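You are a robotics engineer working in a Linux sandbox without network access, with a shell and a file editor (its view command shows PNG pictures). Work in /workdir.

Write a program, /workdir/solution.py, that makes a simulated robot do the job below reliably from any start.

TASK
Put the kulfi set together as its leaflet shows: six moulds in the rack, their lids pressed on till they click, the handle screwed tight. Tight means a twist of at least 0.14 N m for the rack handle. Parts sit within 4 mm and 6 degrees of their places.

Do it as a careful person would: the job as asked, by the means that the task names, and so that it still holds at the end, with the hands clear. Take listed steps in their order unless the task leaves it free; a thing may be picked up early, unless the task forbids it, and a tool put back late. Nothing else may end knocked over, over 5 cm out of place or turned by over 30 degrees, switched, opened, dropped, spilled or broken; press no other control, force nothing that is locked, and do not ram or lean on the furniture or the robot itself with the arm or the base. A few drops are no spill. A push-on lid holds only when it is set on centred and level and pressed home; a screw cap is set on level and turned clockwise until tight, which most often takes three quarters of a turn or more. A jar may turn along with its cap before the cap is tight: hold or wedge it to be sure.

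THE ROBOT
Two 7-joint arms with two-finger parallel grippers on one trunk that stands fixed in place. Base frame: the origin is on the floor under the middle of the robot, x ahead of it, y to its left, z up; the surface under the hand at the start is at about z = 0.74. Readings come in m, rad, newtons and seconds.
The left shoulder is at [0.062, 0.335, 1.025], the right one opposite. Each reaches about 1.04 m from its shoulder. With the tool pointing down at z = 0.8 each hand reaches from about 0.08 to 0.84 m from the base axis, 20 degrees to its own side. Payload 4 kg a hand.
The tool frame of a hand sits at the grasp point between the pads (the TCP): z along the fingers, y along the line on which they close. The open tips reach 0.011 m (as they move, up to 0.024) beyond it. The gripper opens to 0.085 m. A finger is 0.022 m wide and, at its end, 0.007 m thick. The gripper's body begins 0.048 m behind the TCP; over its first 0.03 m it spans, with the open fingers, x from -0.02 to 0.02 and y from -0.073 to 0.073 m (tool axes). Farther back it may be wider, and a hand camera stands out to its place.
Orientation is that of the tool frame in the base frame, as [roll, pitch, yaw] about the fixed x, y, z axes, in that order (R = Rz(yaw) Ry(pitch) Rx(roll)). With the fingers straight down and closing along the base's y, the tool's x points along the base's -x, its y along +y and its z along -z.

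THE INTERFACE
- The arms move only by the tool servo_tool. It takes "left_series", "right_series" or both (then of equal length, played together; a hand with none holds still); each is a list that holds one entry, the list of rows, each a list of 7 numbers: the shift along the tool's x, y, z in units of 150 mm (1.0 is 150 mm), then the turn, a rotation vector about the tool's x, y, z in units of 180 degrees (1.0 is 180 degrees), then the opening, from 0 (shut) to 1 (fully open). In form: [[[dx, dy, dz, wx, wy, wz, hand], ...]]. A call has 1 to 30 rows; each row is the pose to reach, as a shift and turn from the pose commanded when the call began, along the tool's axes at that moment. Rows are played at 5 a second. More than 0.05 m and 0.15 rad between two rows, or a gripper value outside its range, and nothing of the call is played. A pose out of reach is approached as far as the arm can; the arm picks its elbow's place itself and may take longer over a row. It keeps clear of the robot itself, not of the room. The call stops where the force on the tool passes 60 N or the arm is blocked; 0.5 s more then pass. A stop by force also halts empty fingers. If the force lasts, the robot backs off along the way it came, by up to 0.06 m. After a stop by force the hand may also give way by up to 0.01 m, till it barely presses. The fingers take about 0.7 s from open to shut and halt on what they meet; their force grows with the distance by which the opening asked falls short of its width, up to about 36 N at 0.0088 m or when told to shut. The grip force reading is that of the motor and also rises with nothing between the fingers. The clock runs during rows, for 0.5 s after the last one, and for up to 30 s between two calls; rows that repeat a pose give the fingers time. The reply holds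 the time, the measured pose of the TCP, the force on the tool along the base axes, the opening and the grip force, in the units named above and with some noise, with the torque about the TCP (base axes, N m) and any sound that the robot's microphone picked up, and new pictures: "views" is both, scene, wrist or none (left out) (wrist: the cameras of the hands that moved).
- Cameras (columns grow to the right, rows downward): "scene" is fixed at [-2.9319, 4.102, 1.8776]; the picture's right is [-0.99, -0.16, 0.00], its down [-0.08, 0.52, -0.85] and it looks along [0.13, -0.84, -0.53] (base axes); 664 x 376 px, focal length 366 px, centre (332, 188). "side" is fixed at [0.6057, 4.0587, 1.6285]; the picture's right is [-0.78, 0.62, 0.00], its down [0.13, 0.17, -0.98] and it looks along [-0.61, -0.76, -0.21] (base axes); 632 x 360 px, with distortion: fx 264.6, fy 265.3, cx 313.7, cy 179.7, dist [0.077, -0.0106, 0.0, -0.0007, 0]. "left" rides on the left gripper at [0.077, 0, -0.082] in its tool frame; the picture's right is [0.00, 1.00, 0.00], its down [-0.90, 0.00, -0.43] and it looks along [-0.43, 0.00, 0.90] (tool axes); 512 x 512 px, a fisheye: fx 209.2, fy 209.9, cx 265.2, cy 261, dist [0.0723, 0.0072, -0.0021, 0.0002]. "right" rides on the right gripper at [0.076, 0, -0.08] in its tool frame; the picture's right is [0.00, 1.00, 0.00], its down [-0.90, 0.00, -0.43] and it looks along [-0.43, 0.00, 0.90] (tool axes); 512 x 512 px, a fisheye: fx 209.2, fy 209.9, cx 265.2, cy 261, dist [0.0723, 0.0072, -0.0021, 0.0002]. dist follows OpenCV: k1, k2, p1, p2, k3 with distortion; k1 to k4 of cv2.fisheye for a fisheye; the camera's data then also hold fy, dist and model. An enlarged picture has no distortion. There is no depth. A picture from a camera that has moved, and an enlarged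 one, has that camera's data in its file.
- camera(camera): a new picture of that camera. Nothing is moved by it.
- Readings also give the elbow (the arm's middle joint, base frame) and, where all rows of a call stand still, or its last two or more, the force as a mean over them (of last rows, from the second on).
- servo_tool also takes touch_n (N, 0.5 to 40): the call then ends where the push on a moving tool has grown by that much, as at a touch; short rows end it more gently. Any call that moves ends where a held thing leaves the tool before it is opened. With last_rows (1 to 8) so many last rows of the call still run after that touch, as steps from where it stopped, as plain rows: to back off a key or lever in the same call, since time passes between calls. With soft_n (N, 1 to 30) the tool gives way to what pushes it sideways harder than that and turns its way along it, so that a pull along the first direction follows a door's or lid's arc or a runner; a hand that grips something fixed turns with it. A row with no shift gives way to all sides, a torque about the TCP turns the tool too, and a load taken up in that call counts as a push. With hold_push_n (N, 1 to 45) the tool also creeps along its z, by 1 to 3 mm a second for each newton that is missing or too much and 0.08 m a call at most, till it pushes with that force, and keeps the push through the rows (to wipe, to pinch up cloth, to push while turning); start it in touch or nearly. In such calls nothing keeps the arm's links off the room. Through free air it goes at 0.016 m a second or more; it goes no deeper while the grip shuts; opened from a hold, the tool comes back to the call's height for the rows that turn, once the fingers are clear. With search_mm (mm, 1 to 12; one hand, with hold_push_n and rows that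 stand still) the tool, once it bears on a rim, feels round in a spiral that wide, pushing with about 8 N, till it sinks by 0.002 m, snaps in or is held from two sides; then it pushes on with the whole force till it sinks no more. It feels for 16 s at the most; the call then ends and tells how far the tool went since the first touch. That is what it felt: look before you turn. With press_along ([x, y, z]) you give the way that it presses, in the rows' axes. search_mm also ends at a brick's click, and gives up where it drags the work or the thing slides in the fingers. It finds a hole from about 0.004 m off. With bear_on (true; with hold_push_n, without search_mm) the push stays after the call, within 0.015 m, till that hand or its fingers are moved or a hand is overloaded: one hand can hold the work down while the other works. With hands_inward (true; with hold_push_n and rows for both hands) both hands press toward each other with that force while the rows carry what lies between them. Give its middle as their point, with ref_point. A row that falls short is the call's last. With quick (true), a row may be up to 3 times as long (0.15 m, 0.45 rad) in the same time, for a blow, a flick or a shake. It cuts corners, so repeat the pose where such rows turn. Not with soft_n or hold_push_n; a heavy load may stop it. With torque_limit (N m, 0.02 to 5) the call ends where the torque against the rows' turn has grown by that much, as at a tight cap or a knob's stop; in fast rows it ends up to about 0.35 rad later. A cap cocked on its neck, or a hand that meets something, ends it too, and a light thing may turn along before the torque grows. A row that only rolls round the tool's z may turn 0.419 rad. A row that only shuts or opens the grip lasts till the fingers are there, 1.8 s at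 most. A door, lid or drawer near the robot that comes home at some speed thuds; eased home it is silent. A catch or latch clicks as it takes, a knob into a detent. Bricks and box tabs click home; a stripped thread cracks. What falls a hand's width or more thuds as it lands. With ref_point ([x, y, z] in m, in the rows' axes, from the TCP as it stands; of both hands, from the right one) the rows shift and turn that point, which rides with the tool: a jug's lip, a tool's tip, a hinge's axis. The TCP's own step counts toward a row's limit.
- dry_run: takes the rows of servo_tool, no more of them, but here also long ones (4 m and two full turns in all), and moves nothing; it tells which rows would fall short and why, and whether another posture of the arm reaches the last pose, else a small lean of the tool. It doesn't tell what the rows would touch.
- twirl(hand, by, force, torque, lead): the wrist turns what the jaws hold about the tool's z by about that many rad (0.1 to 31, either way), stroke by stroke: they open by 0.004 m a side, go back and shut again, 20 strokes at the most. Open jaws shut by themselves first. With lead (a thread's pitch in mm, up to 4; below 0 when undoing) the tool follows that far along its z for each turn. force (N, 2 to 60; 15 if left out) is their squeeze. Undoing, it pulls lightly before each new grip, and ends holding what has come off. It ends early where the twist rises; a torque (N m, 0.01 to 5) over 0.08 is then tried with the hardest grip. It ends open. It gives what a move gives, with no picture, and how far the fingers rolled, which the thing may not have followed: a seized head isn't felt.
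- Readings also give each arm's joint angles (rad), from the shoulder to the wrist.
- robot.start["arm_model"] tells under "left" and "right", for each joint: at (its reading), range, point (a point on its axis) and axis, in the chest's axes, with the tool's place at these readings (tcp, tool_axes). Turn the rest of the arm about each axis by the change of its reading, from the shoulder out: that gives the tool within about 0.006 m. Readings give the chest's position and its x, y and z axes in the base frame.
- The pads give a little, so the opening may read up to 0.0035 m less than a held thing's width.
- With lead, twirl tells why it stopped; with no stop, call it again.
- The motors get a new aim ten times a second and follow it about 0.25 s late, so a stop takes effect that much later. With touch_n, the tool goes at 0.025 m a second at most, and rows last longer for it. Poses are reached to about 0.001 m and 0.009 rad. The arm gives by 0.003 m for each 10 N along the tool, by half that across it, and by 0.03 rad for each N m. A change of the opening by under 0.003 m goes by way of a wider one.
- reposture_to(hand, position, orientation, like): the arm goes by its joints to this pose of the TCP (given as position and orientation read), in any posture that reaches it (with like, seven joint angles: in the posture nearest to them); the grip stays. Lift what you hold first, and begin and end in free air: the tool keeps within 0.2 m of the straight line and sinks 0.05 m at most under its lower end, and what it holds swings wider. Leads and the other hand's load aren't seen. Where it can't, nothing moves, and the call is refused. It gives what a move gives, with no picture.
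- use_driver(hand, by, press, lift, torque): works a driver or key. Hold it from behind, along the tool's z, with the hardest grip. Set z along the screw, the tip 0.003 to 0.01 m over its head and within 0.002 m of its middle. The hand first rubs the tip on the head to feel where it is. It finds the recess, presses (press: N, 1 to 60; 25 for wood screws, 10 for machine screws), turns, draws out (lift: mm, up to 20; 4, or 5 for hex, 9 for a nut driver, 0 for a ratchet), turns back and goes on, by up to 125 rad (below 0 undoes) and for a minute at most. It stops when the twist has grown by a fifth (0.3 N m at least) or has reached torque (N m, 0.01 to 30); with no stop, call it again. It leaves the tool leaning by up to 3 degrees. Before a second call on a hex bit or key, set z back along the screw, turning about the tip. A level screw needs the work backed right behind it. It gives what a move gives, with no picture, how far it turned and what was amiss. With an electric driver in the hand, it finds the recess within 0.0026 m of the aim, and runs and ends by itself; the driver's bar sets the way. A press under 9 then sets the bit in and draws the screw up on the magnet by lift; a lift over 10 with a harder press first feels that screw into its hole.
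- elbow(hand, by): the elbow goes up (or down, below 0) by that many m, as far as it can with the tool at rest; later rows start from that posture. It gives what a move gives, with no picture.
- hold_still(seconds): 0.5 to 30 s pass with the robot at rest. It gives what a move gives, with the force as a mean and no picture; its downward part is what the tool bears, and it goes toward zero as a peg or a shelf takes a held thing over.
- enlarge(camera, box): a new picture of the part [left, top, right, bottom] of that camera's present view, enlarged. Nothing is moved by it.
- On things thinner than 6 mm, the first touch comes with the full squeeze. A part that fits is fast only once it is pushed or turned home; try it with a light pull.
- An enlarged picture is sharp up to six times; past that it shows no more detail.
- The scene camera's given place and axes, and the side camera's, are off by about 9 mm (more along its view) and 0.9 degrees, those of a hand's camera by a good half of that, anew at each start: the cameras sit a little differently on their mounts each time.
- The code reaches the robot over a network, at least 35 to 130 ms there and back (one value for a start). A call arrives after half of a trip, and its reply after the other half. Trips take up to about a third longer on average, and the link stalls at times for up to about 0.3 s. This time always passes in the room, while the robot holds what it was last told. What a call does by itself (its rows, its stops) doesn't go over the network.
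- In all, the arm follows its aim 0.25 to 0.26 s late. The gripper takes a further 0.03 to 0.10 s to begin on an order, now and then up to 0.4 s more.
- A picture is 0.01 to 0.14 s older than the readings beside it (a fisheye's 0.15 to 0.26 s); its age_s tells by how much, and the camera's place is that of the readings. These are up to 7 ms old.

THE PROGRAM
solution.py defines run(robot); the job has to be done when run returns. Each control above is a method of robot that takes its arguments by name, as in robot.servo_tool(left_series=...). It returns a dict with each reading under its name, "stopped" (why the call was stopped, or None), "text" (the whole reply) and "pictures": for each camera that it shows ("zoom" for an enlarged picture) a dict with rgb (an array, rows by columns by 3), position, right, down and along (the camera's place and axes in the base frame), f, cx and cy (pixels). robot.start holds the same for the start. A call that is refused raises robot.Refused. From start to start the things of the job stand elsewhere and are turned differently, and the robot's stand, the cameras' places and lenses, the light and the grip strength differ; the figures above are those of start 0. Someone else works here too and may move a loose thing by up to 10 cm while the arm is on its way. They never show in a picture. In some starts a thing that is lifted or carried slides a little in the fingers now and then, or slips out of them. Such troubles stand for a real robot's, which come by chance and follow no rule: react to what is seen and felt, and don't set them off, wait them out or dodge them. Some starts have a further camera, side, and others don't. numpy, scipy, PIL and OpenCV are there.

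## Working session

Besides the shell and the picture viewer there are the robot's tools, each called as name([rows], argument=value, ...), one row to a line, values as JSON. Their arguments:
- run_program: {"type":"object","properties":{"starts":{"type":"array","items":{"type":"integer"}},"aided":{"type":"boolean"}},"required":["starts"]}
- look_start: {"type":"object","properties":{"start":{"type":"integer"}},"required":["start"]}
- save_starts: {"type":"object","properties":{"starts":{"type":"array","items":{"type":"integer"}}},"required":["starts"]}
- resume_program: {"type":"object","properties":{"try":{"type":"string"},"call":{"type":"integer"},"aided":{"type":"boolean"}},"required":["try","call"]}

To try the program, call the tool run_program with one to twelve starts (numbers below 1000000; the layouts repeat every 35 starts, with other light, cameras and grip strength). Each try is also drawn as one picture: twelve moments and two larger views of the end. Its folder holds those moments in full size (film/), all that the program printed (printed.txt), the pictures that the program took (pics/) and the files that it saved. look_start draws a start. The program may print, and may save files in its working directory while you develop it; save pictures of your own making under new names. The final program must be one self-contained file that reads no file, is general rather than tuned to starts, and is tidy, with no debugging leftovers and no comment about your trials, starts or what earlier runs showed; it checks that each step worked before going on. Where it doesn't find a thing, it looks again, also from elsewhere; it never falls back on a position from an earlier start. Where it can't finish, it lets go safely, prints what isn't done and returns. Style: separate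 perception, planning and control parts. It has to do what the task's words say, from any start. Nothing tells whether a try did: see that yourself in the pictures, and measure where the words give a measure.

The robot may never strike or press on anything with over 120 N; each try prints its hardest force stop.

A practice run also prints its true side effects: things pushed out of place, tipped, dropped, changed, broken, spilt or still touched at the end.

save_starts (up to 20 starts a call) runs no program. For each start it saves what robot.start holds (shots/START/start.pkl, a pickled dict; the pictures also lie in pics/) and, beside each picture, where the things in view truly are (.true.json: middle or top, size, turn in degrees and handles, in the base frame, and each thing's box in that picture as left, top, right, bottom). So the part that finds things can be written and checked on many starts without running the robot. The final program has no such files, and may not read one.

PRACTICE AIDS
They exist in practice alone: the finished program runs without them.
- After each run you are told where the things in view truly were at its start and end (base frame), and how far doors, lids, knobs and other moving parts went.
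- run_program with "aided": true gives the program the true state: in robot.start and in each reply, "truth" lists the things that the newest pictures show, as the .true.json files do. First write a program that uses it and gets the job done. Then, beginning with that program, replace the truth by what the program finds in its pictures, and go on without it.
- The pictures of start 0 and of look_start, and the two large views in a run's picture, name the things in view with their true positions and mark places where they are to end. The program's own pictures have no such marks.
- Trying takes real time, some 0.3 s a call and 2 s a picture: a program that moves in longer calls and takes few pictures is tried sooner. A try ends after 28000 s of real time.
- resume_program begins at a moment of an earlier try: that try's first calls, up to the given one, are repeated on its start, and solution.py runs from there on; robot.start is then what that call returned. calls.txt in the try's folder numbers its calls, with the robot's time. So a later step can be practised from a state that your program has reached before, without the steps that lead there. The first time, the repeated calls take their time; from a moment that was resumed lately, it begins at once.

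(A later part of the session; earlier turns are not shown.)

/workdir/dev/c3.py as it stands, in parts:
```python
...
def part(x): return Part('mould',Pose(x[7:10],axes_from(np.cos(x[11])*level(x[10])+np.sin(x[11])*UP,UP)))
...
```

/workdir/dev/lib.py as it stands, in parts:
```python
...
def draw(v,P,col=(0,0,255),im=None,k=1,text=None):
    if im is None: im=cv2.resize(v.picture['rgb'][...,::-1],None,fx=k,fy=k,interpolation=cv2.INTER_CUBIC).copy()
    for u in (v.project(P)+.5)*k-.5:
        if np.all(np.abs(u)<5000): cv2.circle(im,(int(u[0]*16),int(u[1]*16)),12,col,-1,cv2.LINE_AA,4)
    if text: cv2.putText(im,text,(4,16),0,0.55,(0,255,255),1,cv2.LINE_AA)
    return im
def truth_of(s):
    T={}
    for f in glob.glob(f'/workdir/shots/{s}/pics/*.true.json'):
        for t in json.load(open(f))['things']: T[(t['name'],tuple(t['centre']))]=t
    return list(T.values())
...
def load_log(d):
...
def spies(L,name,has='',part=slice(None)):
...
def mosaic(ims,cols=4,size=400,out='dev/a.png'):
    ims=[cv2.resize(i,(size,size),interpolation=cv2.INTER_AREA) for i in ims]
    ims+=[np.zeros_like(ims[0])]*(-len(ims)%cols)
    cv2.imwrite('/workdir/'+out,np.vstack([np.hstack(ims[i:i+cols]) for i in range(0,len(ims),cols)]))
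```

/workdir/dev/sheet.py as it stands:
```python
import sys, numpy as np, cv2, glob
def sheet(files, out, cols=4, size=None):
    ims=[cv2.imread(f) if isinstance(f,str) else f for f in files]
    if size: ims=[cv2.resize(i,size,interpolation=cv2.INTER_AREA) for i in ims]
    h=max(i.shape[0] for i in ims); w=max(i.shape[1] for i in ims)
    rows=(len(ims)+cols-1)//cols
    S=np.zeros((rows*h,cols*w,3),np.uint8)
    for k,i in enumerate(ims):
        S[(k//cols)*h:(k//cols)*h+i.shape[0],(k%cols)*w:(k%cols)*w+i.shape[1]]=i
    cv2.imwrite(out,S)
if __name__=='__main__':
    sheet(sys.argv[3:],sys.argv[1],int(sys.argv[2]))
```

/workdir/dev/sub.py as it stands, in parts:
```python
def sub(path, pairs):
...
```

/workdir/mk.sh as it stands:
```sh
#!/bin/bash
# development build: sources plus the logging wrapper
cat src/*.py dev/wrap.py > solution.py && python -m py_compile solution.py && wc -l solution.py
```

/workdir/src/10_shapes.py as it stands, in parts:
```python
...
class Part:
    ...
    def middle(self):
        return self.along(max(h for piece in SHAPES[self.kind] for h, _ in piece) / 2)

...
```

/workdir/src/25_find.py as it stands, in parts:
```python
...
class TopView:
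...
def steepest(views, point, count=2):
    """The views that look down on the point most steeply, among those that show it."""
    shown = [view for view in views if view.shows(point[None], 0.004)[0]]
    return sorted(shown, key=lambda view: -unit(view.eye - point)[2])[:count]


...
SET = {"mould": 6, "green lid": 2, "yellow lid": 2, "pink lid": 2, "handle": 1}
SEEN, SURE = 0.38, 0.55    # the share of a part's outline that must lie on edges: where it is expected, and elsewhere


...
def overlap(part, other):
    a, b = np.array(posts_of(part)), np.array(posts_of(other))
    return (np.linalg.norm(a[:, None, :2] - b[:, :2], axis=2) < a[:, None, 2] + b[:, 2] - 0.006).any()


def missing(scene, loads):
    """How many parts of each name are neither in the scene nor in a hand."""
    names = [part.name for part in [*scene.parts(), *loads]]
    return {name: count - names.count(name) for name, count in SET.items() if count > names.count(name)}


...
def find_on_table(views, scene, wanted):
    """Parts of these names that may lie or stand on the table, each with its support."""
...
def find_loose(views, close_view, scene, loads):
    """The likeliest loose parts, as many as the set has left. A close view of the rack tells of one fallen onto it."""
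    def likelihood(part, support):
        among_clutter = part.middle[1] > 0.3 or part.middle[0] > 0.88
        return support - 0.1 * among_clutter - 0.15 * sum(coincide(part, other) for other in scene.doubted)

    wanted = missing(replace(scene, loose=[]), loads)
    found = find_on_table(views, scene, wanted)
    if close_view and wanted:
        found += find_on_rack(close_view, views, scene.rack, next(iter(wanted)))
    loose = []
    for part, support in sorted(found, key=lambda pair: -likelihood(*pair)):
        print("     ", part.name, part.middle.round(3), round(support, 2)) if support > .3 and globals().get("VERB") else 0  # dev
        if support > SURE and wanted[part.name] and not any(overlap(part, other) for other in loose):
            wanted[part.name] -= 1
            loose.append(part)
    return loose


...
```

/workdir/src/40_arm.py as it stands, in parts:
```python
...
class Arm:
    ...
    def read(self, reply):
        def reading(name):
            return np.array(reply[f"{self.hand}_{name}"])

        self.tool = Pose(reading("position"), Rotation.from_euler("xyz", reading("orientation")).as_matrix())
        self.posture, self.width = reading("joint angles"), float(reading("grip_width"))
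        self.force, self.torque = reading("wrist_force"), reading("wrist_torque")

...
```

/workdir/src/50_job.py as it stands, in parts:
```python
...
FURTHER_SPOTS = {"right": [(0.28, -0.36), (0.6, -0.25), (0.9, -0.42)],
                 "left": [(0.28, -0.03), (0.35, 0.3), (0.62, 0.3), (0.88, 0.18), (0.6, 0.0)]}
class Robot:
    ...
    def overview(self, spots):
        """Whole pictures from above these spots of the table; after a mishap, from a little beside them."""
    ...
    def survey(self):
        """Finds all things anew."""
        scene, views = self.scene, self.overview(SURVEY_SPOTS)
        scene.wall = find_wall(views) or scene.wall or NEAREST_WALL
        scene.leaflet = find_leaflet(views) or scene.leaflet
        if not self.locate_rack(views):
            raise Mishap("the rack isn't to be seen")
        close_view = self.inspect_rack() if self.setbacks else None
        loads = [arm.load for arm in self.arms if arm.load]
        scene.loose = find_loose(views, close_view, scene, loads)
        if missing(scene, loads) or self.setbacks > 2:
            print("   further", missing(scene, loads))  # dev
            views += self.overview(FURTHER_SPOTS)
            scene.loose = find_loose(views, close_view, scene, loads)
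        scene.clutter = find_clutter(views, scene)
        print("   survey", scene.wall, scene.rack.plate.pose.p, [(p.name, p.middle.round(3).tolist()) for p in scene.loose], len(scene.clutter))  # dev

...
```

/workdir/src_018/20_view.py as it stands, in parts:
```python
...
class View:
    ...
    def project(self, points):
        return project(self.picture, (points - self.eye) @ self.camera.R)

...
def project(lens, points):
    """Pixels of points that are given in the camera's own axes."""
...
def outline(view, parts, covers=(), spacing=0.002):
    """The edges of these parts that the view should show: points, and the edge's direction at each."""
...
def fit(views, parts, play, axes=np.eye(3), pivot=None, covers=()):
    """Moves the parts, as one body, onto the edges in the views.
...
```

```bash
cd /workdir && sed -n 250,502p src/50_job.py; cat dev/wrap.py dev/lib.py dev/g8.py dev/fake.py
```

```text
        closing = seen.pose.R @ part.pose.R.T @ closing
        goal, _ = grip_on(seen, grasp, slant, closing)
        self.descend(arm, self.planner(arm, without=seen), replace(approach, goal=goal), 0.035 * upward(closing))
        arm.reach(goal)
        arm.grip(seen, grasp)
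        self.scene.loose.remove(seen)
        arm.load, self.placings, self.alarmed = seen.moved(goal.inverse()), 0, False
        self.ascend(arm, approach)
        self.measure_load(arm)

    def push(self, arm, part, approach):
        """Pushes a part along with the shut fingertips, and draws them back."""
        self.rise(arm)
        arm.set_fingers(PRESSING_WIDTH)
        self.go(arm, approach)
        self.measure_loose(arm, part)
        self.descend(arm, self.planner(arm), approach, 0.02 * UP)
        arm.reach(approach.goal)
        print(f"{arm.hand} pushes {part.name} at", part.middle.round(3), approach.choice, arm.tool.axis)  # dev
        arm.glide(approach.goal.shifted(approach.choice), touch_n=3)
        print("   pushed", ((arm.tool.p - approach.goal.p) * 1000).round(1), arm.force)  # dev
        arm.glide(approach.goal)
        self.ascend(arm, approach)

    def put_down(self, arm):
        """Lays the load on a free spot, from where it can be gripped in a better way."""
        planner = self.planner(arm, arm.grasp.ajar)
        goals = place_goals(arm.load, resting_places(planner.space, arm.load))
        approach = planner.best(((tool.shifted(0.003 * UP), cost + 8 * abs(tool.R[2, 1]) - tool.axis[2], choice)
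                                 for tool, cost, choice in goals if tool.axis[2] < -0.6), PICK_STAND_OFF)
        self.go(arm, approach)
        print("   put down at", approach.goal.p.round(3), round(approach.cost, 2))  # dev
        self.check_surroundings(arm, approach.goal.p)
        self.descend(arm, planner, approach, 0.02 * UP)
        arm.press(approach.goal.shifted(-0.006 * UP), 1.5)
        self.scene.loose.append(arm.load.moved(approach.goal.shifted(-0.003 * UP)))
        arm.release()
        self.ascend(arm, approach)

    # ------------------------------------------------------------ putting together

    def add(self, name):
        """Gets a part of that name one move nearer to its place."""
        arm = next((arm for arm in self.arms if arm.load), None)
        if arm is None:
            return self.fetch(name)
        self.placings += 1
        approach = arm.load.name == name and self.placings <= 3 and self.plan_place(arm, arm.load, arm.grasp)
        if approach:
            self.place(arm, approach)
        else:
            self.put_down(arm)

    def place(self, arm, approach):
        """Tries to set the load into its place on the rack. If it doesn't go in, it stays in the hand."""
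        kind, hole = arm.load.kind, approach.choice
        goal = self.line_up(arm, approach)
        if not {"mould": self.sink_mould, "lid": self.press_lid, "handle": self.find_stud}[kind](arm, goal, hole):
            print(f"The {arm.load.name} didn't go into its place.")
            return self.ascend(arm, approach)
        arm.release()
        self.ascend(arm, approach)
        self.measure_seat(arm, kind, hole)
        rack = self.scene.rack
        self.scene.rack = replace(rack, turned=0.0) if kind == "handle" else rack.filled(hole, kind)

    def line_up(self, arm, approach):
        """Brings the load just over its place on the rack, and returns the tool's goal."""
        kind, hole = arm.load.kind, approach.choice
        self.go(arm, approach)
        self.measure_rack(arm)
        place = self.scene.rack.seat(kind, hole)
        if kind == "lid":
            mouth = self.measure_seat(arm, "mould", hole).along(LID_SEAT - MOULD_SEAT)
            place = place.moved(Pose((mouth - place.pose.p) * [1, 1, 0]))
        self.measure_load(arm)
        goal = corrected(approach.goal, arm.load, place)
        self.descend(arm, self.planner(arm), replace(approach, goal=goal), (0.065 if kind == "mould" else 0.02) * UP)
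        return goal

    def sink_mould(self, arm, goal, _):
        arm.glide(goal.shifted(0.014 * UP), touch_n=4)
        if arm.tool.p[2] < goal.p[2] + 0.017:
            arm.press(goal.shifted(-0.002 * UP), 2.5)
        print("   in", ((arm.tool.p - goal.p) * 1000).round(1), arm.force)  # dev
        return arm.tool.p[2] < goal.p[2] + 0.004

    def press_lid(self, arm, goal, hole):
        arm.reach(goal.shifted(0.012 * UP))
        if any(arm.press(goal.shifted(-0.004 * UP), force) for force in (12, 8)):
            self.clicked.add(hole)
        print("   press", hole in self.clicked, ((arm.tool.p - goal.p) * 1000).round(1), arm.force)  # dev
        return hole in self.clicked or (arm.force[2] > 3 and arm.tool.p[2] < goal.p[2] + 0.004)

    def find_stud(self, arm, goal, _):
        goal = goal.shifted(globals().get("OFFSET", 0))  # dev
        arm.reach(goal.shifted(0.008 * UP))
        arm.press(goal.shifted(-0.005 * UP), 3)
        print("   stud", ((arm.tool.p - goal.p) * 1000).round(1), arm.force)  # dev
        if 0.002 < arm.tool.p[2] - goal.p[2] < 0.007:
            arm.bear_down(3, search_mm=4)
            print("   search", ((arm.tool.p - goal.p) * 1000).round(1), arm.force)  # dev
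        return -0.003 < arm.tool.p[2] - goal.p[2] < 0.002

    def poise(self, arm, goals):
        """Brings the shut fingertips near the best of these goals on the rack. Returns the approach, ending in touch."""
        self.rise(arm)
        arm.set_fingers(PRESSING_WIDTH)
        approach = self.planner(arm).best(goals, 0.06)
        self.go(arm, approach)
        before = self.scene.rack.plate.pose
        self.measure_rack(arm)
        approach = replace(approach, goal=self.scene.rack.plate.pose @ before.inverse() @ approach.goal)
        self.descend(arm, self.planner(arm), approach, 0.01 * UP)
        return replace(approach, goal=approach.goal.shifted(-PRESSING_GAP * UP))

    def press_home(self, hole):
        """Presses a lid that hasn't clicked with the fingertips; one that was home already sits low and stays silent."""
        lid = self.scene.rack.seat("lid", hole)
        arm = min((arm for arm in self.arms if arm.load is None),
                  key=lambda arm: np.linalg.norm(lid.middle - arm.kinematics.shoulder) + 0.3 * self.whim())
        approach = self.poise(arm, press_goals(lid))
        clicked = arm.press(approach.goal.shifted(-0.01 * UP), 25)
        height = arm.tool.p[2] - approach.goal.p[2]
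        print("   press home", hole, clicked, round(height * 1000, 1), arm.force)  # dev
        arm.glide(approach.hover)
        if not clicked and abs(height) > 0.002:
            raise Mishap(f"the {lid.name} doesn't click")
        self.clicked.add(hole)

    def hold_rack(self, arm):
        """Bears down on the rack's plate, so that it can't turn. Returns the approach taken."""
        approach = self.poise(arm, holding_goals(self.scene.rack))
        arm.press(approach.goal.shifted(-0.005 * UP), 3)
        arm.bear_down(12, bear_on=True)
        print("   hold", arm.hand, ((arm.tool.p - approach.goal.p) * 1000).round(1), arm.force, arm.tool.axis, arm.posture.round(1))  # dev
        if arm.force[2] < 6 or abs(arm.tool.p[2] - approach.goal.p[2]) > 0.006:
            raise Mishap(f"the {arm.hand} hand doesn't bear on the rack")
        return approach

    def screw(self):
        """Screws the handle tight with one hand while the other holds the rack down."""
        arm, holder = self.arms[::-1 if self.setbacks % 3 == 2 else 1]
        hold = self.hold_rack(holder)
        self.rise(arm)
        arm.set_fingers(GRASPS["handle"].ajar)
        handle = self.scene.rack.handle
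        approach = plan_stroke(self.planner(arm, without=handle, alone=False), handle)
        self.go(arm, approach, alone=False)
        slant, closing, sweep = approach.choice
        print("   stroke", approach.choice, arm.posture.round(1))  # dev
        self.measure_rack(arm)
        approach = replace(approach, goal=grip_on(self.scene.rack.handle, GRASPS["handle"], slant, closing)[0])
        self.descend(arm, self.planner(arm, without=self.scene.rack.handle, alone=False), approach, 0.03 * UP)
        self.twists = [0.0]
        for _ in range(int(1.5 * THREAD_ANGLE / sweep)):
            start, _ = grip_on(self.scene.rack.handle, GRASPS["handle"], slant, closing)
            arm.reach(start)
            angle = self.stroke(arm, sweep)
            if self.turned_enough():
                break
            arm.play([screwed(start, self.scene.rack.handle, back) for back in spaced(angle, 0, 0.13)])
        self.ascend(arm, approach)
        self.ascend(holder, hold)
        if max(self.twists) < TIGHT:
            raise Mishap("the handle doesn't get tight")
        if self.scene.rack.turned < 0.6 * THREAD_ANGLE:
            self.twists = [0.0]
            raise Mishap("the handle binds before it is down")

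    def turned_enough(self):
        """Whether the twist has reached its aim, or has stayed short of it for so long that the fingers must be slipping."""
        return max(self.twists) >= TWIST or sum(twist > FREE_TWIST for twist in self.twists) >= 20

    def stroke(self, arm, sweep):
        """Grips the handle, turns it by up to the sweep and lets go. Returns the angle.

        It goes slowly near the thread's end, and once the thread resists it feels the twist after each small step.
        """
        rack = self.scene.rack
        arm.grip(rack.handle, GRASPS["handle"])
        start, angle, doubts = arm.tool, 0.0, 0
        while angle < sweep - 0.05 and not self.turned_enough():
            if doubts or self.twists[-1] > FREE_TWIST:
                arm.play([screwed(start, rack.handle, angle + more) for more in (0.02, 0.04, 0.04)])
                angle, doubts = angle + 0.04, max(0, doubts - 1)
            else:
                free = THREAD_ANGLE - 3.5 - rack.turned
                steps = spaced(angle, min(sweep, free), 0.13) if free > angle + 0.3 else spaced(angle, sweep, 0.03)[:30]
                stopped = arm.play([screwed(start, rack.handle, step) for step in steps], torque_limit=FREE_TWIST)["stopped"]
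                angle, doubts = (arm.tool.angle_to(start), 3) if stopped else (steps[-1], 0)
            self.twists.append(arm.twist_about(rack.handle))
            print("   turn", round(angle, 2), round(arm.tool.angle_to(start), 2), "left", round(THREAD_ANGLE - rack.turned - angle, 2), doubts, "twist", round(self.twists[-1], 3), arm.force) if doubts or self.twists[-1] > 0.06 else 0  # dev
        self.scene.rack = replace(rack, turned=rack.turned + angle)
        arm.set_fingers(GRASPS["handle"].ajar)
        return angle

    # ------------------------------------------------------------ the whole

    def left_to_do(self):
        """The steps that aren't done yet, in the leaflet's order, as (words, action)."""
        rack = self.scene.rack or Rack(None)
        self.clicked &= {hole for hole, content in enumerate(rack.holes) if content == "lid"}
        steps = [("put a mould in", partial(self.add, "mould"))] * rack.holes.count("")
        for hole in sorted(set(range(6)) - self.clicked, key=lambda hole: (hole % 3, rack.holes[hole] != "lid")):
            name = f"{COLOURS[hole % 3]} lid"
            if rack.holes[hole] == "lid":
                steps.append((f"press a {name} home", partial(self.press_home, hole)))
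            else:
                steps.append((f"put a {name} on", partial(self.add, name)))
        steps += [("put the handle on", partial(self.add, "handle"))] * (rack.handle is None)
        return steps + [("screw the handle tight", self.screw)] * (rack.handle is None or max(self.twists) < TIGHT)

    def work(self):
        """Takes stock and then does what is left to do."""
        for arm in self.arms:
            self.rise(arm)
        if len(self.calibrated) < len(self.arms):
            self.calibrate()
        self.survey()
        moves = 0
        while steps := self.left_to_do():
            words, action = steps[0]
            action()
            moves += 1
            if len(self.left_to_do()) < len(steps):
                self.setbacks, moves = 0, 0
            elif moves > 2 * PATIENCE:
                raise Mishap(f"the tries to {words} lead nowhere")

    def leave(self):
        """Puts down what is still held and takes the hands away."""
        for arm in self.arms:
            with suppress(Mishap):
                self.rise(arm)
        for arm in self.arms:
            with suppress(Mishap):
                if arm.load:
                    self.put_down(arm)
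                self.park(arm)


def run(robot):
    job, mishaps = Job(robot), 0
    while job.left_to_do() and job.setbacks < PATIENCE and mishaps < 5 * PATIENCE:
        try:
            job.work()
        except Mishap as mishap:
            print(f"Looking again, since {mishap}.")
            job.setbacks, mishaps = job.setbacks + 1, mishaps + 1
    job.leave()
    undone = [words for words, _ in job.left_to_do()]
    print(f"Not done: {'; '.join(undone)}." if undone else f"Done; the handle was tightened with {max(job.twists):.2f} N m.")


# ---- development only
_run = run
def run(robot):
    import pickle, time
    np.set_printoptions(precision=4, suppress=True, linewidth=170)
    log = []
    def pack(r):
        r = dict(r)
        if r.get('pictures'):
            r['pictures'] = {k: dict(p, rgb=cv2.imencode('.png', p['rgb'])[1].tobytes()) for k, p in r['pictures'].items() if k not in ('scene', 'side')}
        return r
    class Proxy:
        start, Refused = robot.start, robot.Refused
        def __getattr__(self, name):
            def call(**a):
                try: r = getattr(robot, name)(**a)
                except robot.Refused as e:
                    log.append((name, a, str(e))); raise
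                pics = r.get('pictures') or {}
                pic = pics.get('zoom') or pics.get(a.get('camera')); keep.append(pic)
                log.append((name, a, pack(r), id(pic))); return r
            return call
    def spy(name):
        f = globals()[name]
        def plain(x):
            if isinstance(x, View): return ('view', next(i for i in range(len(log) - 1, -1, -1) if log[i][3:] == (id(x.picture),)) if x.picture.get('rgb') is not None and any(l[3:] == (id(x.picture),) for l in log) else 0, x.mount, x.table, plain(x.load), x.tool.p, x.tool.R, x.width)
            if isinstance(x, Part): return ('part', x.kind, x.pose.p, x.pose.R, x.colour)
            if isinstance(x, Rack): return ('rack', plain(x.plate), x.holes, x.turned)
            if isinstance(x, Scene): return ('scene', x.wall, x.leaflet and (x.leaflet.p, x.leaflet.R), plain(x.rack), plain(x.loose), x.clutter)
            if isinstance(x, (list, tuple)): return [plain(y) for y in x]
            return x
        def g(*a):
            before = plain(a); r = f(*a); log.append(('spy', name, (before, plain(r)))); return r
        globals()[name] = g
    keep = []
    for name in ('refit', 'refit_load', 'refit_rack', 'refit_seat', 'find_rack', 'find_loose', 'calibrate', 'find_on_rack'): spy(name)
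    log.append(('start', {}, pack(robot.start)))
    t0 = time.time(); c0 = time.process_time()
    try: _run(Proxy())
    finally:
        pickle.dump(log, open('log.pkl', 'wb')); print('real %.0f s, cpu %.0f s' % (time.time() - t0, time.process_time() - c0))
import glob,pickle,sys,json,time,os
import numpy as np
np.set_printoptions(precision=4,suppress=True,linewidth=170)
sys.path.insert(0,'/workdir/dev')
from sheet import sheet
for _f in sorted(glob.glob('/workdir/src/*.py')):
    exec(compile(open(_f).read(),_f,'exec'))
def mkview(r,hand,mount=np.zeros(6),key=None):
    pics=r['pictures']; pic=pics[key] if key else pics.get('zoom') or pics[hand]
    return View(pic,np.asarray(mount),Pose(np.array(r[hand+'_position']),Rotation.from_euler('xyz',r[hand+'_orientation']).as_matrix()),r[hand+'_grip_width'])
def draw(v,P,col=(0,0,255),im=None,k=1,text=None):
    if im is None: im=cv2.resize(v.picture['rgb'][...,::-1],None,fx=k,fy=k,interpolation=cv2.INTER_CUBIC).copy()
    for u in (v.project(P)+.5)*k-.5:
        if np.all(np.abs(u)<5000): cv2.circle(im,(int(u[0]*16),int(u[1]*16)),12,col,-1,cv2.LINE_AA,4)
    if text: cv2.putText(im,text,(4,16),0,0.55,(0,255,255),1,cv2.LINE_AA)
    return im
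def truth_of(s):
    T={}
    for f in glob.glob(f'/workdir/shots/{s}/pics/*.true.json'):
        for t in json.load(open(f))['things']: T[(t['name'],tuple(t['centre']))]=t
    return list(T.values())
def start_views(s):
    st=pickle.load(open(f'/workdir/shots/{s}/start.pkl','rb')); return [mkview(st,h) for h in HANDS]
def load_log(d):
    import glob
    d=d if os.path.isdir(d) else glob.glob(f'/workdir/runs/{d}')[0]
    L=pickle.load(open(d+'/log.pkl','rb'))
    L=[l[:3] for l in L]; last={}
    for n,a,r in L:
        if isinstance(r,dict):
            for k,v in last.items(): r.setdefault(k,v)
            last={k:v for k,v in r.items() if k.startswith(('left_','right_'))}
    for n,a,r in L:
        if isinstance(r,dict):
            for p in (r.get('pictures') or {}).values(): p['rgb']=cv2.imdecode(np.frombuffer(p['rgb'],np.uint8),1)
    return L
def load_survey(d):
    V,M,w=pickle.load(open(glob.glob(f'/workdir/runs/{d}')[0]+'/survey.pkl','rb'))
    L=load_log(d); hands=[a['camera'] for n,a,r in L if n=='camera'][-len(V):]
    return [View(p,M[HANDS.index(h)],Pose(tp,tR),wd) for (p,tp,tR,wd),h in zip(V,hands)],w
def spies(L,name,has='',part=slice(None)):
    memo={}
    def back(x):
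        if isinstance(x,tuple) and x and isinstance(x[0],str) and x[0]=='view':
            key=(x[1],x[2].tobytes())
            if key not in memo: memo[key]=back1(x)
            return memo[key]
        return back1(x)
    def back1(x):
        if isinstance(x,tuple) and x and isinstance(x[0],str):
            if x[0]=='view':
                n,a,r=L[x[1]]; pics=r['pictures']; pic=pics.get('zoom') or pics[a.get('camera') or min(HANDS,key=lambda h:np.linalg.norm(np.array(r[h+'_position'])-x[5]))]
                v=View(pic,x[2],Pose(x[5],x[6]),x[7],x[3],back(x[4])); v.index=x[1]; return v
            if x[0]=='part': return Part(x[1],Pose(x[2],x[3]),x[4])
            if x[0]=='rack': return Rack(back(x[1]),x[2],0.0 if isinstance(x[3],tuple) else x[3])
            if x[0]=='scene': return Scene(x[1],x[2] and Pose(*x[2]),back(x[3]),back(x[4]),clutter=x[5])
        if isinstance(x,list): return [back(y) for y in x]
        return x
    return [(back(r[0]),back(r[1])) for r in [r for n,a,r in L if n=='spy' and a==name and has in str(r[1])][part]]
def mosaic(ims,cols=4,size=400,out='dev/a.png'):
    ims=[cv2.resize(i,(size,size),interpolation=cv2.INTER_AREA) for i in ims]
    ims+=[np.zeros_like(ims[0])]*(-len(ims)%cols)
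    cv2.imwrite('/workdir/'+out,np.vstack([np.hstack(ims[i:i+cols]) for i in range(0,len(ims),cols)]))
from fake import *
import lib
def cases(d,part=slice(None)):
    L=load_log(d); R=[a[0][0] for a,r in spies(L,'refit_rack') if 'dist' not in a[0][0].picture]
    for (views,scene,loads),old in spies(L,'find_loose','',part):
        C=[v for v in R if 0<v.index-views[5].index<60]
        if C and len(views)==6: yield L,C[0],views,scene,loads
def plan(L,n,scene,name):
    R=Fake(n%35); R.start=dict(L[0][2]); R.r.update({k:v for k,v in R.start.items() if k!='pictures'}); j=Job(R); j.scene=scene; t=time.time()
    def show(what):
        def f(arm,part,ap):
            c=ap.choice; print('  ',what,arm.hand,round(ap.cost,2),ap.goal.axis,c if what=='drag' else (c[0].height,c[0].play,c[0].lift,c[1],c[2]),'cpu',round(time.time()-t))
        return f
    j.pick=show('pick'); j.push=show('drag')
    try: j.fetch(name)
    except Mishap as m: print('  ',m)
if __name__=='__main__':
  for n,ks,name in ((40,(-2,-1),'mould'),(41,(-6,-5),'handle'),(44,(0,1,2),'mould')):
    C=list(cases(f'018_start{n}'))
    for k in ks:
        L,close,views,scene,loads=C[k]; t=time.time()
        if n==41: scene.rack=replace(scene.rack,holes=('lid',)*6,turned=None)
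        scene.loose=find_loose(views,close,scene,loads); scene.clutter=find_clutter(views,scene)
        print(n,k,round(time.time()-t),[(p.name,p.middle.round(3).tolist()) for p in scene.loose if p.name==name])
        plan(L,n,scene,name)
    del C
"""kinematic stand-in for planning tests"""
from lib import *
class Fake:
    class Refused(Exception): pass
    def __init__(s,n):
        s.start=pickle.load(open(f'/workdir/shots/{n}/start.pkl','rb')); s.r={k:v for k,v in s.start.items() if k!='pictures'}; s.r['stopped']=None; s.r['text']=''
        s.K={h:Kinematics(s.start['arm_model'][h],np.array(s.start['chest position'])) for h in HANDS}; s.t=0; s.n=0
    def setq(s,h,q):
        P=s.K[h].pose(q); s.r[h+'_joint angles']=q; s.r[h+'_position']=P.p; s.r[h+'_orientation']=Rotation.from_matrix(P.R).as_euler('xyz')
    def reposture_to(s,hand,position,orientation,like):
        s.t+=1+2.9*np.abs(np.array(like)-s.r[hand+'_joint angles']).max(); s.n+=1; s.setq(hand,np.array(like)); return dict(s.r)
    def hold_still(s,seconds): s.t+=seconds; return dict(s.r)
    def servo_tool(s,views=None,left_series=None,right_series=None,**k):
        for h,ser in (('left',left_series),('right',right_series)):
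            if not ser: continue
            q=np.array(s.r[h+'_joint angles']); P=s.K[h].pose(q); assert len(ser[0])<=30
            for row in ser[0]:
                row=np.array(row); q,m=s.K[h].settle(q[None],P@Pose(row[:3]*.15,turn(row[3:6]*np.pi))); q=q[0]
                if m[0]>2e-3 or s.K[h].slack(q)<0.02: print('   !! short',h,m,s.K[h].slack(q))
            s.setq(h,q); s.r[h+'_grip_width']=max(row[6]*0.085,getattr(s,'thing',0) if row[6]==0 else 0); s.t+=.5+.2*len(ser[0]); s.n+=1
        return dict(s.r)
    def camera(s,camera): return dict(s.r,pictures=s.start['pictures'])
    def enlarge(s,camera,box): return dict(s.r,pictures={'zoom':s.start['pictures'][camera]})
```

```bash
cd /workdir && grep -n "survey" runs/020_start43/printed.txt | head -2 | cut -c1-900; cat > dev/h1.py <<'E'
from lib import *
L=load_log('020_start43')
(views,close,scene,loads),old=spies(L,'find_loose','',slice(0,1))[0]
VERB=1
import lib; lib.VERB=1
loose=find_loose(views,close,scene,loads)
for t in truth_of(8): print(t['name'],np.round(t['centre'],3))
E
PYTHONPATH=dev python dev/h1.py
```

```text
5:   survey -0.5399999999999998 [ 0.4297 -0.1634  0.74  ] [('yellow lid', [0.671, -0.457, 0.747]), ('green lid', [0.362, 0.068, 0.747]), ('yellow lid', [0.778, 0.114, 0.747]), ('mould', [0.645, -0.089, 0.752]), ('pink lid', [0.818, -0.091, 0.747]), ('mould', [0.601, 0.028, 0.752]), ('green lid', [0.563, -0.163, 0.747]), ('handle', [0.752, -0.128, 0.783]), ('mould', [0.52, -0.357, 0.752]), ('mould', [0.501, -0.007, 0.752]), ('pink lid', [0.639, -0.385, 0.747]), ('mould', [0.922, 0.428, 0.752]), ('mould', [0.949, 0.4, 0.752])] 364
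38:   survey -0.5399999999999998 [ 0.4298 -0.1632  0.74  ] [('green lid', [0.361, 0.069, 0.747]), ('handle', [0.749, -0.129, 0.783]), ('pink lid', [0.818, -0.091, 0.747]), ('yellow lid', [0.778, 0.114, 0.747]), ('yellow lid', [0.673, -0.455, 0.747]), ('mould', [0.64, -0.288, 0.752]), ('green lid', [0.565, -0.164, 0.747]), ('pink lid', [0.639, -0.384, 0.747]), ('mould', [0.98, 0.4, 0.752])] 268Traceback (most recent call last):
  File "/workdir/dev/h1.py", line 1, in <module>
    from lib import *
  File "/workdir/dev/lib.py", line 5, in <module>
    from sheet import sheet
  File "/workdir/dev/sheet.py", line 1, in <module>
    import sys, numpy as np, cv2, glob
ModuleNotFoundError: No module named 'cv2'
```

```bash
cd /workdir && cat > dev/h1.py <<'E'
from lib import *
L=load_log('020_start43')
(views,close,scene,loads),old=spies(L,'find_loose','',slice(0,1))[0]
found=find_on_table(views,scene,{'mould':6})
ims=[]
for t in ([0.744,-0.232,0.752],[0.639,-0.287,0.752],[0.521,-0.357,0.752]):
    t=np.array(t)
    p,s=max([(p,s) for p,s in found if np.linalg.norm(p.middle-t)<0.015],key=lambda x:x[1])
    for v in steepest(views,t,3):
        u=v.project(t); k=6
        im=draw(v,outline(v,[p])[0],k=k)
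        a,b=(u*k).astype(int); im=cv2.copyMakeBorder(im,300,300,300,300,0)[b+300-240:b+300+240,a+300-240:a+300+240].copy()
        cv2.putText(im,f'{views.index(v)} {fit([v],[p],[0.001,0.001,0,0,0,0])[1]:.2f}',(4,26),0,0.9,(0,255,255),2); ims.append(im)
mosaic(ims,3,400)
E
python dev/h1.py
```

```text
(no output)
```

View /workdir/dev/a.png

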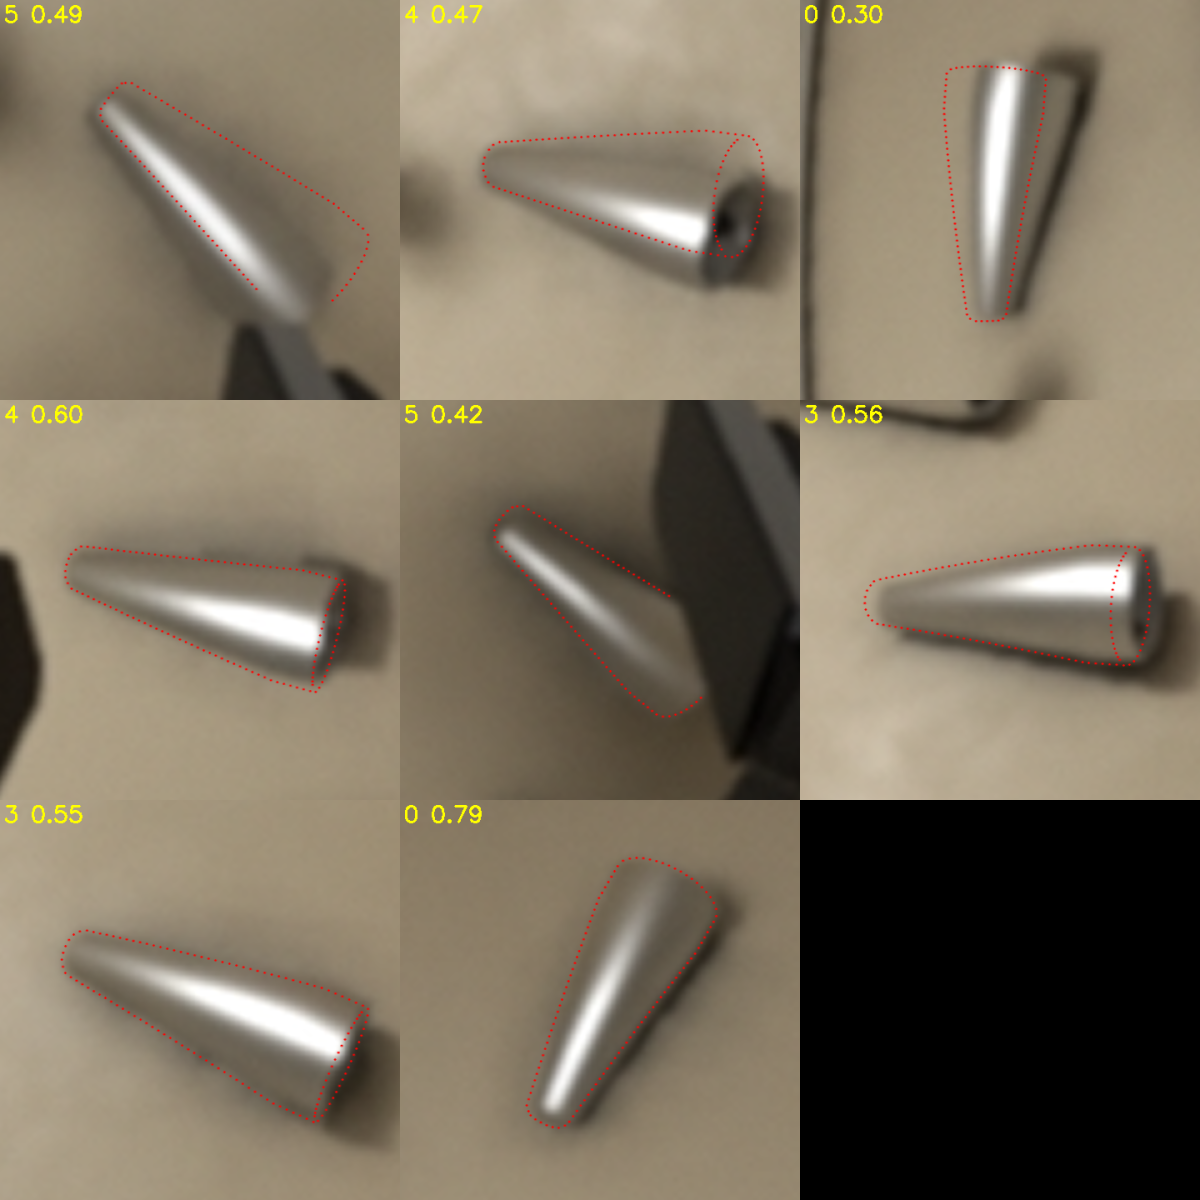

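```bash
cd /workdir && cat > dev/h2.py <<'E'
import glob,re,numpy as np
S={}
for f in sorted(glob.glob('runs/0[12]*/printed.txt')):
    T=open(f).read().splitlines(); name=None
    for i,l in enumerate(T):
        m=re.match(r'(left|right) picks (?:\w+ )?(mould|lid|handle) at',l)
        if m: name=m.group(2)
        m=re.match(r'\s+part (\S+)',l)
        if m and name:
            ok=any(x.strip().startswith('load') for x in T[i+1:i+3])
            S.setdefault((name,ok),[]).append((float(m.group(1)),f[5:17]))
for k,v in sorted(S.items()):
    v.sort(); print(k,len(v),v[:7] if k[1] else v[-12:])
E
python dev/h2.py; ls runs | tr '\n' ' '
```

```text
('handle', False) 6 [(0.0, '016_start7/p'), (0.0, '016_start7/p'), (0.0, '016_start7/p'), (0.0, '016_start7/p'), (0.0, '016_start7/p'), (0.0, '016_start7/p')]
('handle', True) 10 [(0.63, '018_start41/'), (0.72, '016_start1/p'), (0.79, '016_start7/p'), (0.84, '016_start19/'), (0.84, '018_start41/'), (0.86, '014_start10/'), (0.88, '018_start37/')]
('lid', False) 5 [(0.0, '013_start7/p'), (0.76, '016_start7/p'), (0.8, '016_start19/'), (0.83, '018_start37/'), (0.91, '017_start15/')]
('lid', True) 77 [(0.69, '016_start1/p'), (0.69, '017_start11/'), (0.7, '018_start37/'), (0.71, '016_start4/p'), (0.74, '017_start15/'), (0.75, '014_start10/'), (0.75, '016_start1/p')]
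('mould', False) 9 [(0.25, '020_start48/'), (0.26, '018_start44/'), (0.26, '020_start48/'), (0.29, '020_start43/'), (0.3, '020_start43/'), (0.37, '020_start43/'), (0.72, '018_start41/'), (0.72, '018_start41/'), (0.8, '013_start7/p')]
('mould', True) 118 [(0.48, '018_start44/'), (0.52, '020_start46/'), (0.53, '020_start38/'), (0.55, '018_start37/'), (0.55, '019_start40/'), (0.57, '018_start44/'), (0.58, '014_start10/')]
003_start0 004_start0 004_start1 004_start4 004_start8 005_start2 006_start2 007_start2 008_start2 009_start2 010_start2 011_start2 012_start0 012_start1 012_start10 012_start12 012_start19 012_start3 012_start7 012_start8 013_start1 013_start10 013_start4 013_start7 014_start1 014_start10 014_start4 014_start7 015_start10 016_start1 016_start19 016_start4 016_start7 017_start11 017_start15 017_start2 017_start8 018_start37 018_start40 018_start41 018_start44 019_start40 020_start38 020_start43 020_start46 020_start48 
```

```bash
cd /workdir && cat dev/sub.py && cat > dev/ed.py <<'E'
from sub import *
sub('src/25_find.py','''SEEN, SURE = 0.38, 0.55    # the share of a part's outline that must lie on edges: where it is expected, and elsewhere
''','''# The share of a part's outline that must lie on edges: where it is expected, to be worth a close look, to be certain.
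SEEN, LIKELY, SURE = 0.38, 0.45, 0.55
''')
sub('src/25_find.py','''    """The likeliest loose parts, as many as the set has left. A close view of the rack tells of one fallen onto it."""
''','''    """The likeliest loose parts, as many as the set has left, and whether all of those are found for certain.

    A close view of the rack tells of a part that has fallen onto it.
    """
''')
sub('src/25_find.py','''    loose = []
    for part, support''','''    loose, certain = [], True
    for part, support''')
sub('src/25_find.py','''        if support > SURE and wanted[part.name] and not any(overlap(part, other) for other in loose):
            wanted[part.name] -= 1
            loose.append(part)
    return loose
''','''        if support > LIKELY and wanted[part.name] and not any(overlap(part, other) for other in loose):
            wanted[part.name] -= 1
            loose.append(part)
            certain &= likelihood(part, support) > SURE
    return loose, certain and not any(wanted.values())
''')
sub('src/50_job.py','''        scene.loose = find_loose(views, close_view, scene, loads)
        if missing(scene, loads) or self.setbacks > 2:
            print("   further", missing(scene, loads))  # dev
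            views += self.overview(FURTHER_SPOTS)
            scene.loose = find_loose(views, close_view, scene, loads)
''','''        scene.loose, certain = find_loose(views, close_view, scene, loads)
        if not certain or self.setbacks > 2:
            print("   further", missing(scene, loads))  # dev
            views += self.overview(FURTHER_SPOTS)
            scene.loose, _ = find_loose(views, close_view, scene, loads)
''')
E
(cd /workdir && PYTHONPATH=dev:$PYTHONPATH python dev/ed.py) && ./mk.sh && cat > dev/h3.py <<'E'
from lib import *
import lib
for d in sys.argv[1:]:
    L=load_log(d); n=int(d.split('start')[1])%35
    try: a,old=spies(L,'find_loose','',slice(0,1))[0]
    except Exception as e: print(d,'no',e); continue
    views,scene,loads=a[0],a[-2],a[-1]
    if not isinstance(scene,Scene): print(d,'old'); continue
    found=find_on_table(views,scene,dict(SET))
    T=[t for t in truth_of(n) if 'mould' in t['name'] or 'handle' in t['name']]
    def real(p): return any(np.linalg.norm(p.middle-t['centre'])<0.02 and (p.kind=='lid')==('lid' in t['name']) for t in T)
    best=sorted(round(max([s for p,s in found if np.linalg.norm(p.middle-t['centre'])<0.004],default=0),2) for t in T)
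    ph=sorted([(round(s,2),p.name,p.middle[:2].round(2).tolist()) for p,s in found if not real(p)],reverse=True)
    print(d,best[:3],'| in',[x for x in ph if x[2][1]<=0.3 and x[2][0]<=0.88][:1],'| out',[x for x in ph if not(x[2][1]<=0.3 and x[2][0]<=0.88)][:1],flush=True)
    del L,a,views
E
(python dev/h3.py 014_start1 014_start10 016_start1 016_start19 016_start4 016_start7 017_start11 017_start15 017_start2 017_start8 018_start37 018_start40 018_start41 018_start44 020_start38 020_start43 020_start46 020_start48 > dev/h3.txt 2>&1 &)
```

```text
def sub(path, pairs):
    s=open(path).read()
    for a,b in pairs:
        if isinstance(a,tuple):
            i=s.index(a[0]); j=s.index(a[1],i) if a[1] else len(s); s=s[:i]+b+s[j:]
        else:
            assert a in s,a
            s=s.replace(a,b)
    open(path,'w').write(s)Traceback (most recent call last):
  File "/workdir/dev/ed.py", line 2, in <module>
    sub('src/25_find.py','''SEEN, SURE = 0.38, 0.55    # the share of a part's outline that must lie on edges: where it is expected, and elsewhere
    ~~~^^^^^^^^^^^^^^^^^^^^^^^^^^^^^^^^^^^^^^^^^^^^^^^^^^^^^^^^^^^^^^^^^^^^^^^^^^^^^^^^^^^^^^^^^^^^^^^^^^^^^^^^^^^^^^^^^^^^^^^^^^^^^^^^^^^^^^^^^^^
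    ''','''# The share of a part's outline that must lie on edges: where it is expected, to be worth a close look, to be certain.
    ^^^^^^^^^^^^^^^^^^^^^^^^^^^^^^^^^^^^^^^^^^^^^^^^^^^^^^^^^^^^^^^^^^^^^^^^^^^^^^^^^^^^^^^^^^^^^^^^^^^^^^^^^^^^^^^^^^^^^^^^^^^^^
    SEEN, LIKELY, SURE = 0.38, 0.45, 0.55
    ^^^^^^^^^^^^^^^^^^^^^^^^^^^^^^^^^^^^^
    ''')
    ^^^^
TypeError: sub() takes 2 positional arguments but 3 were given
```

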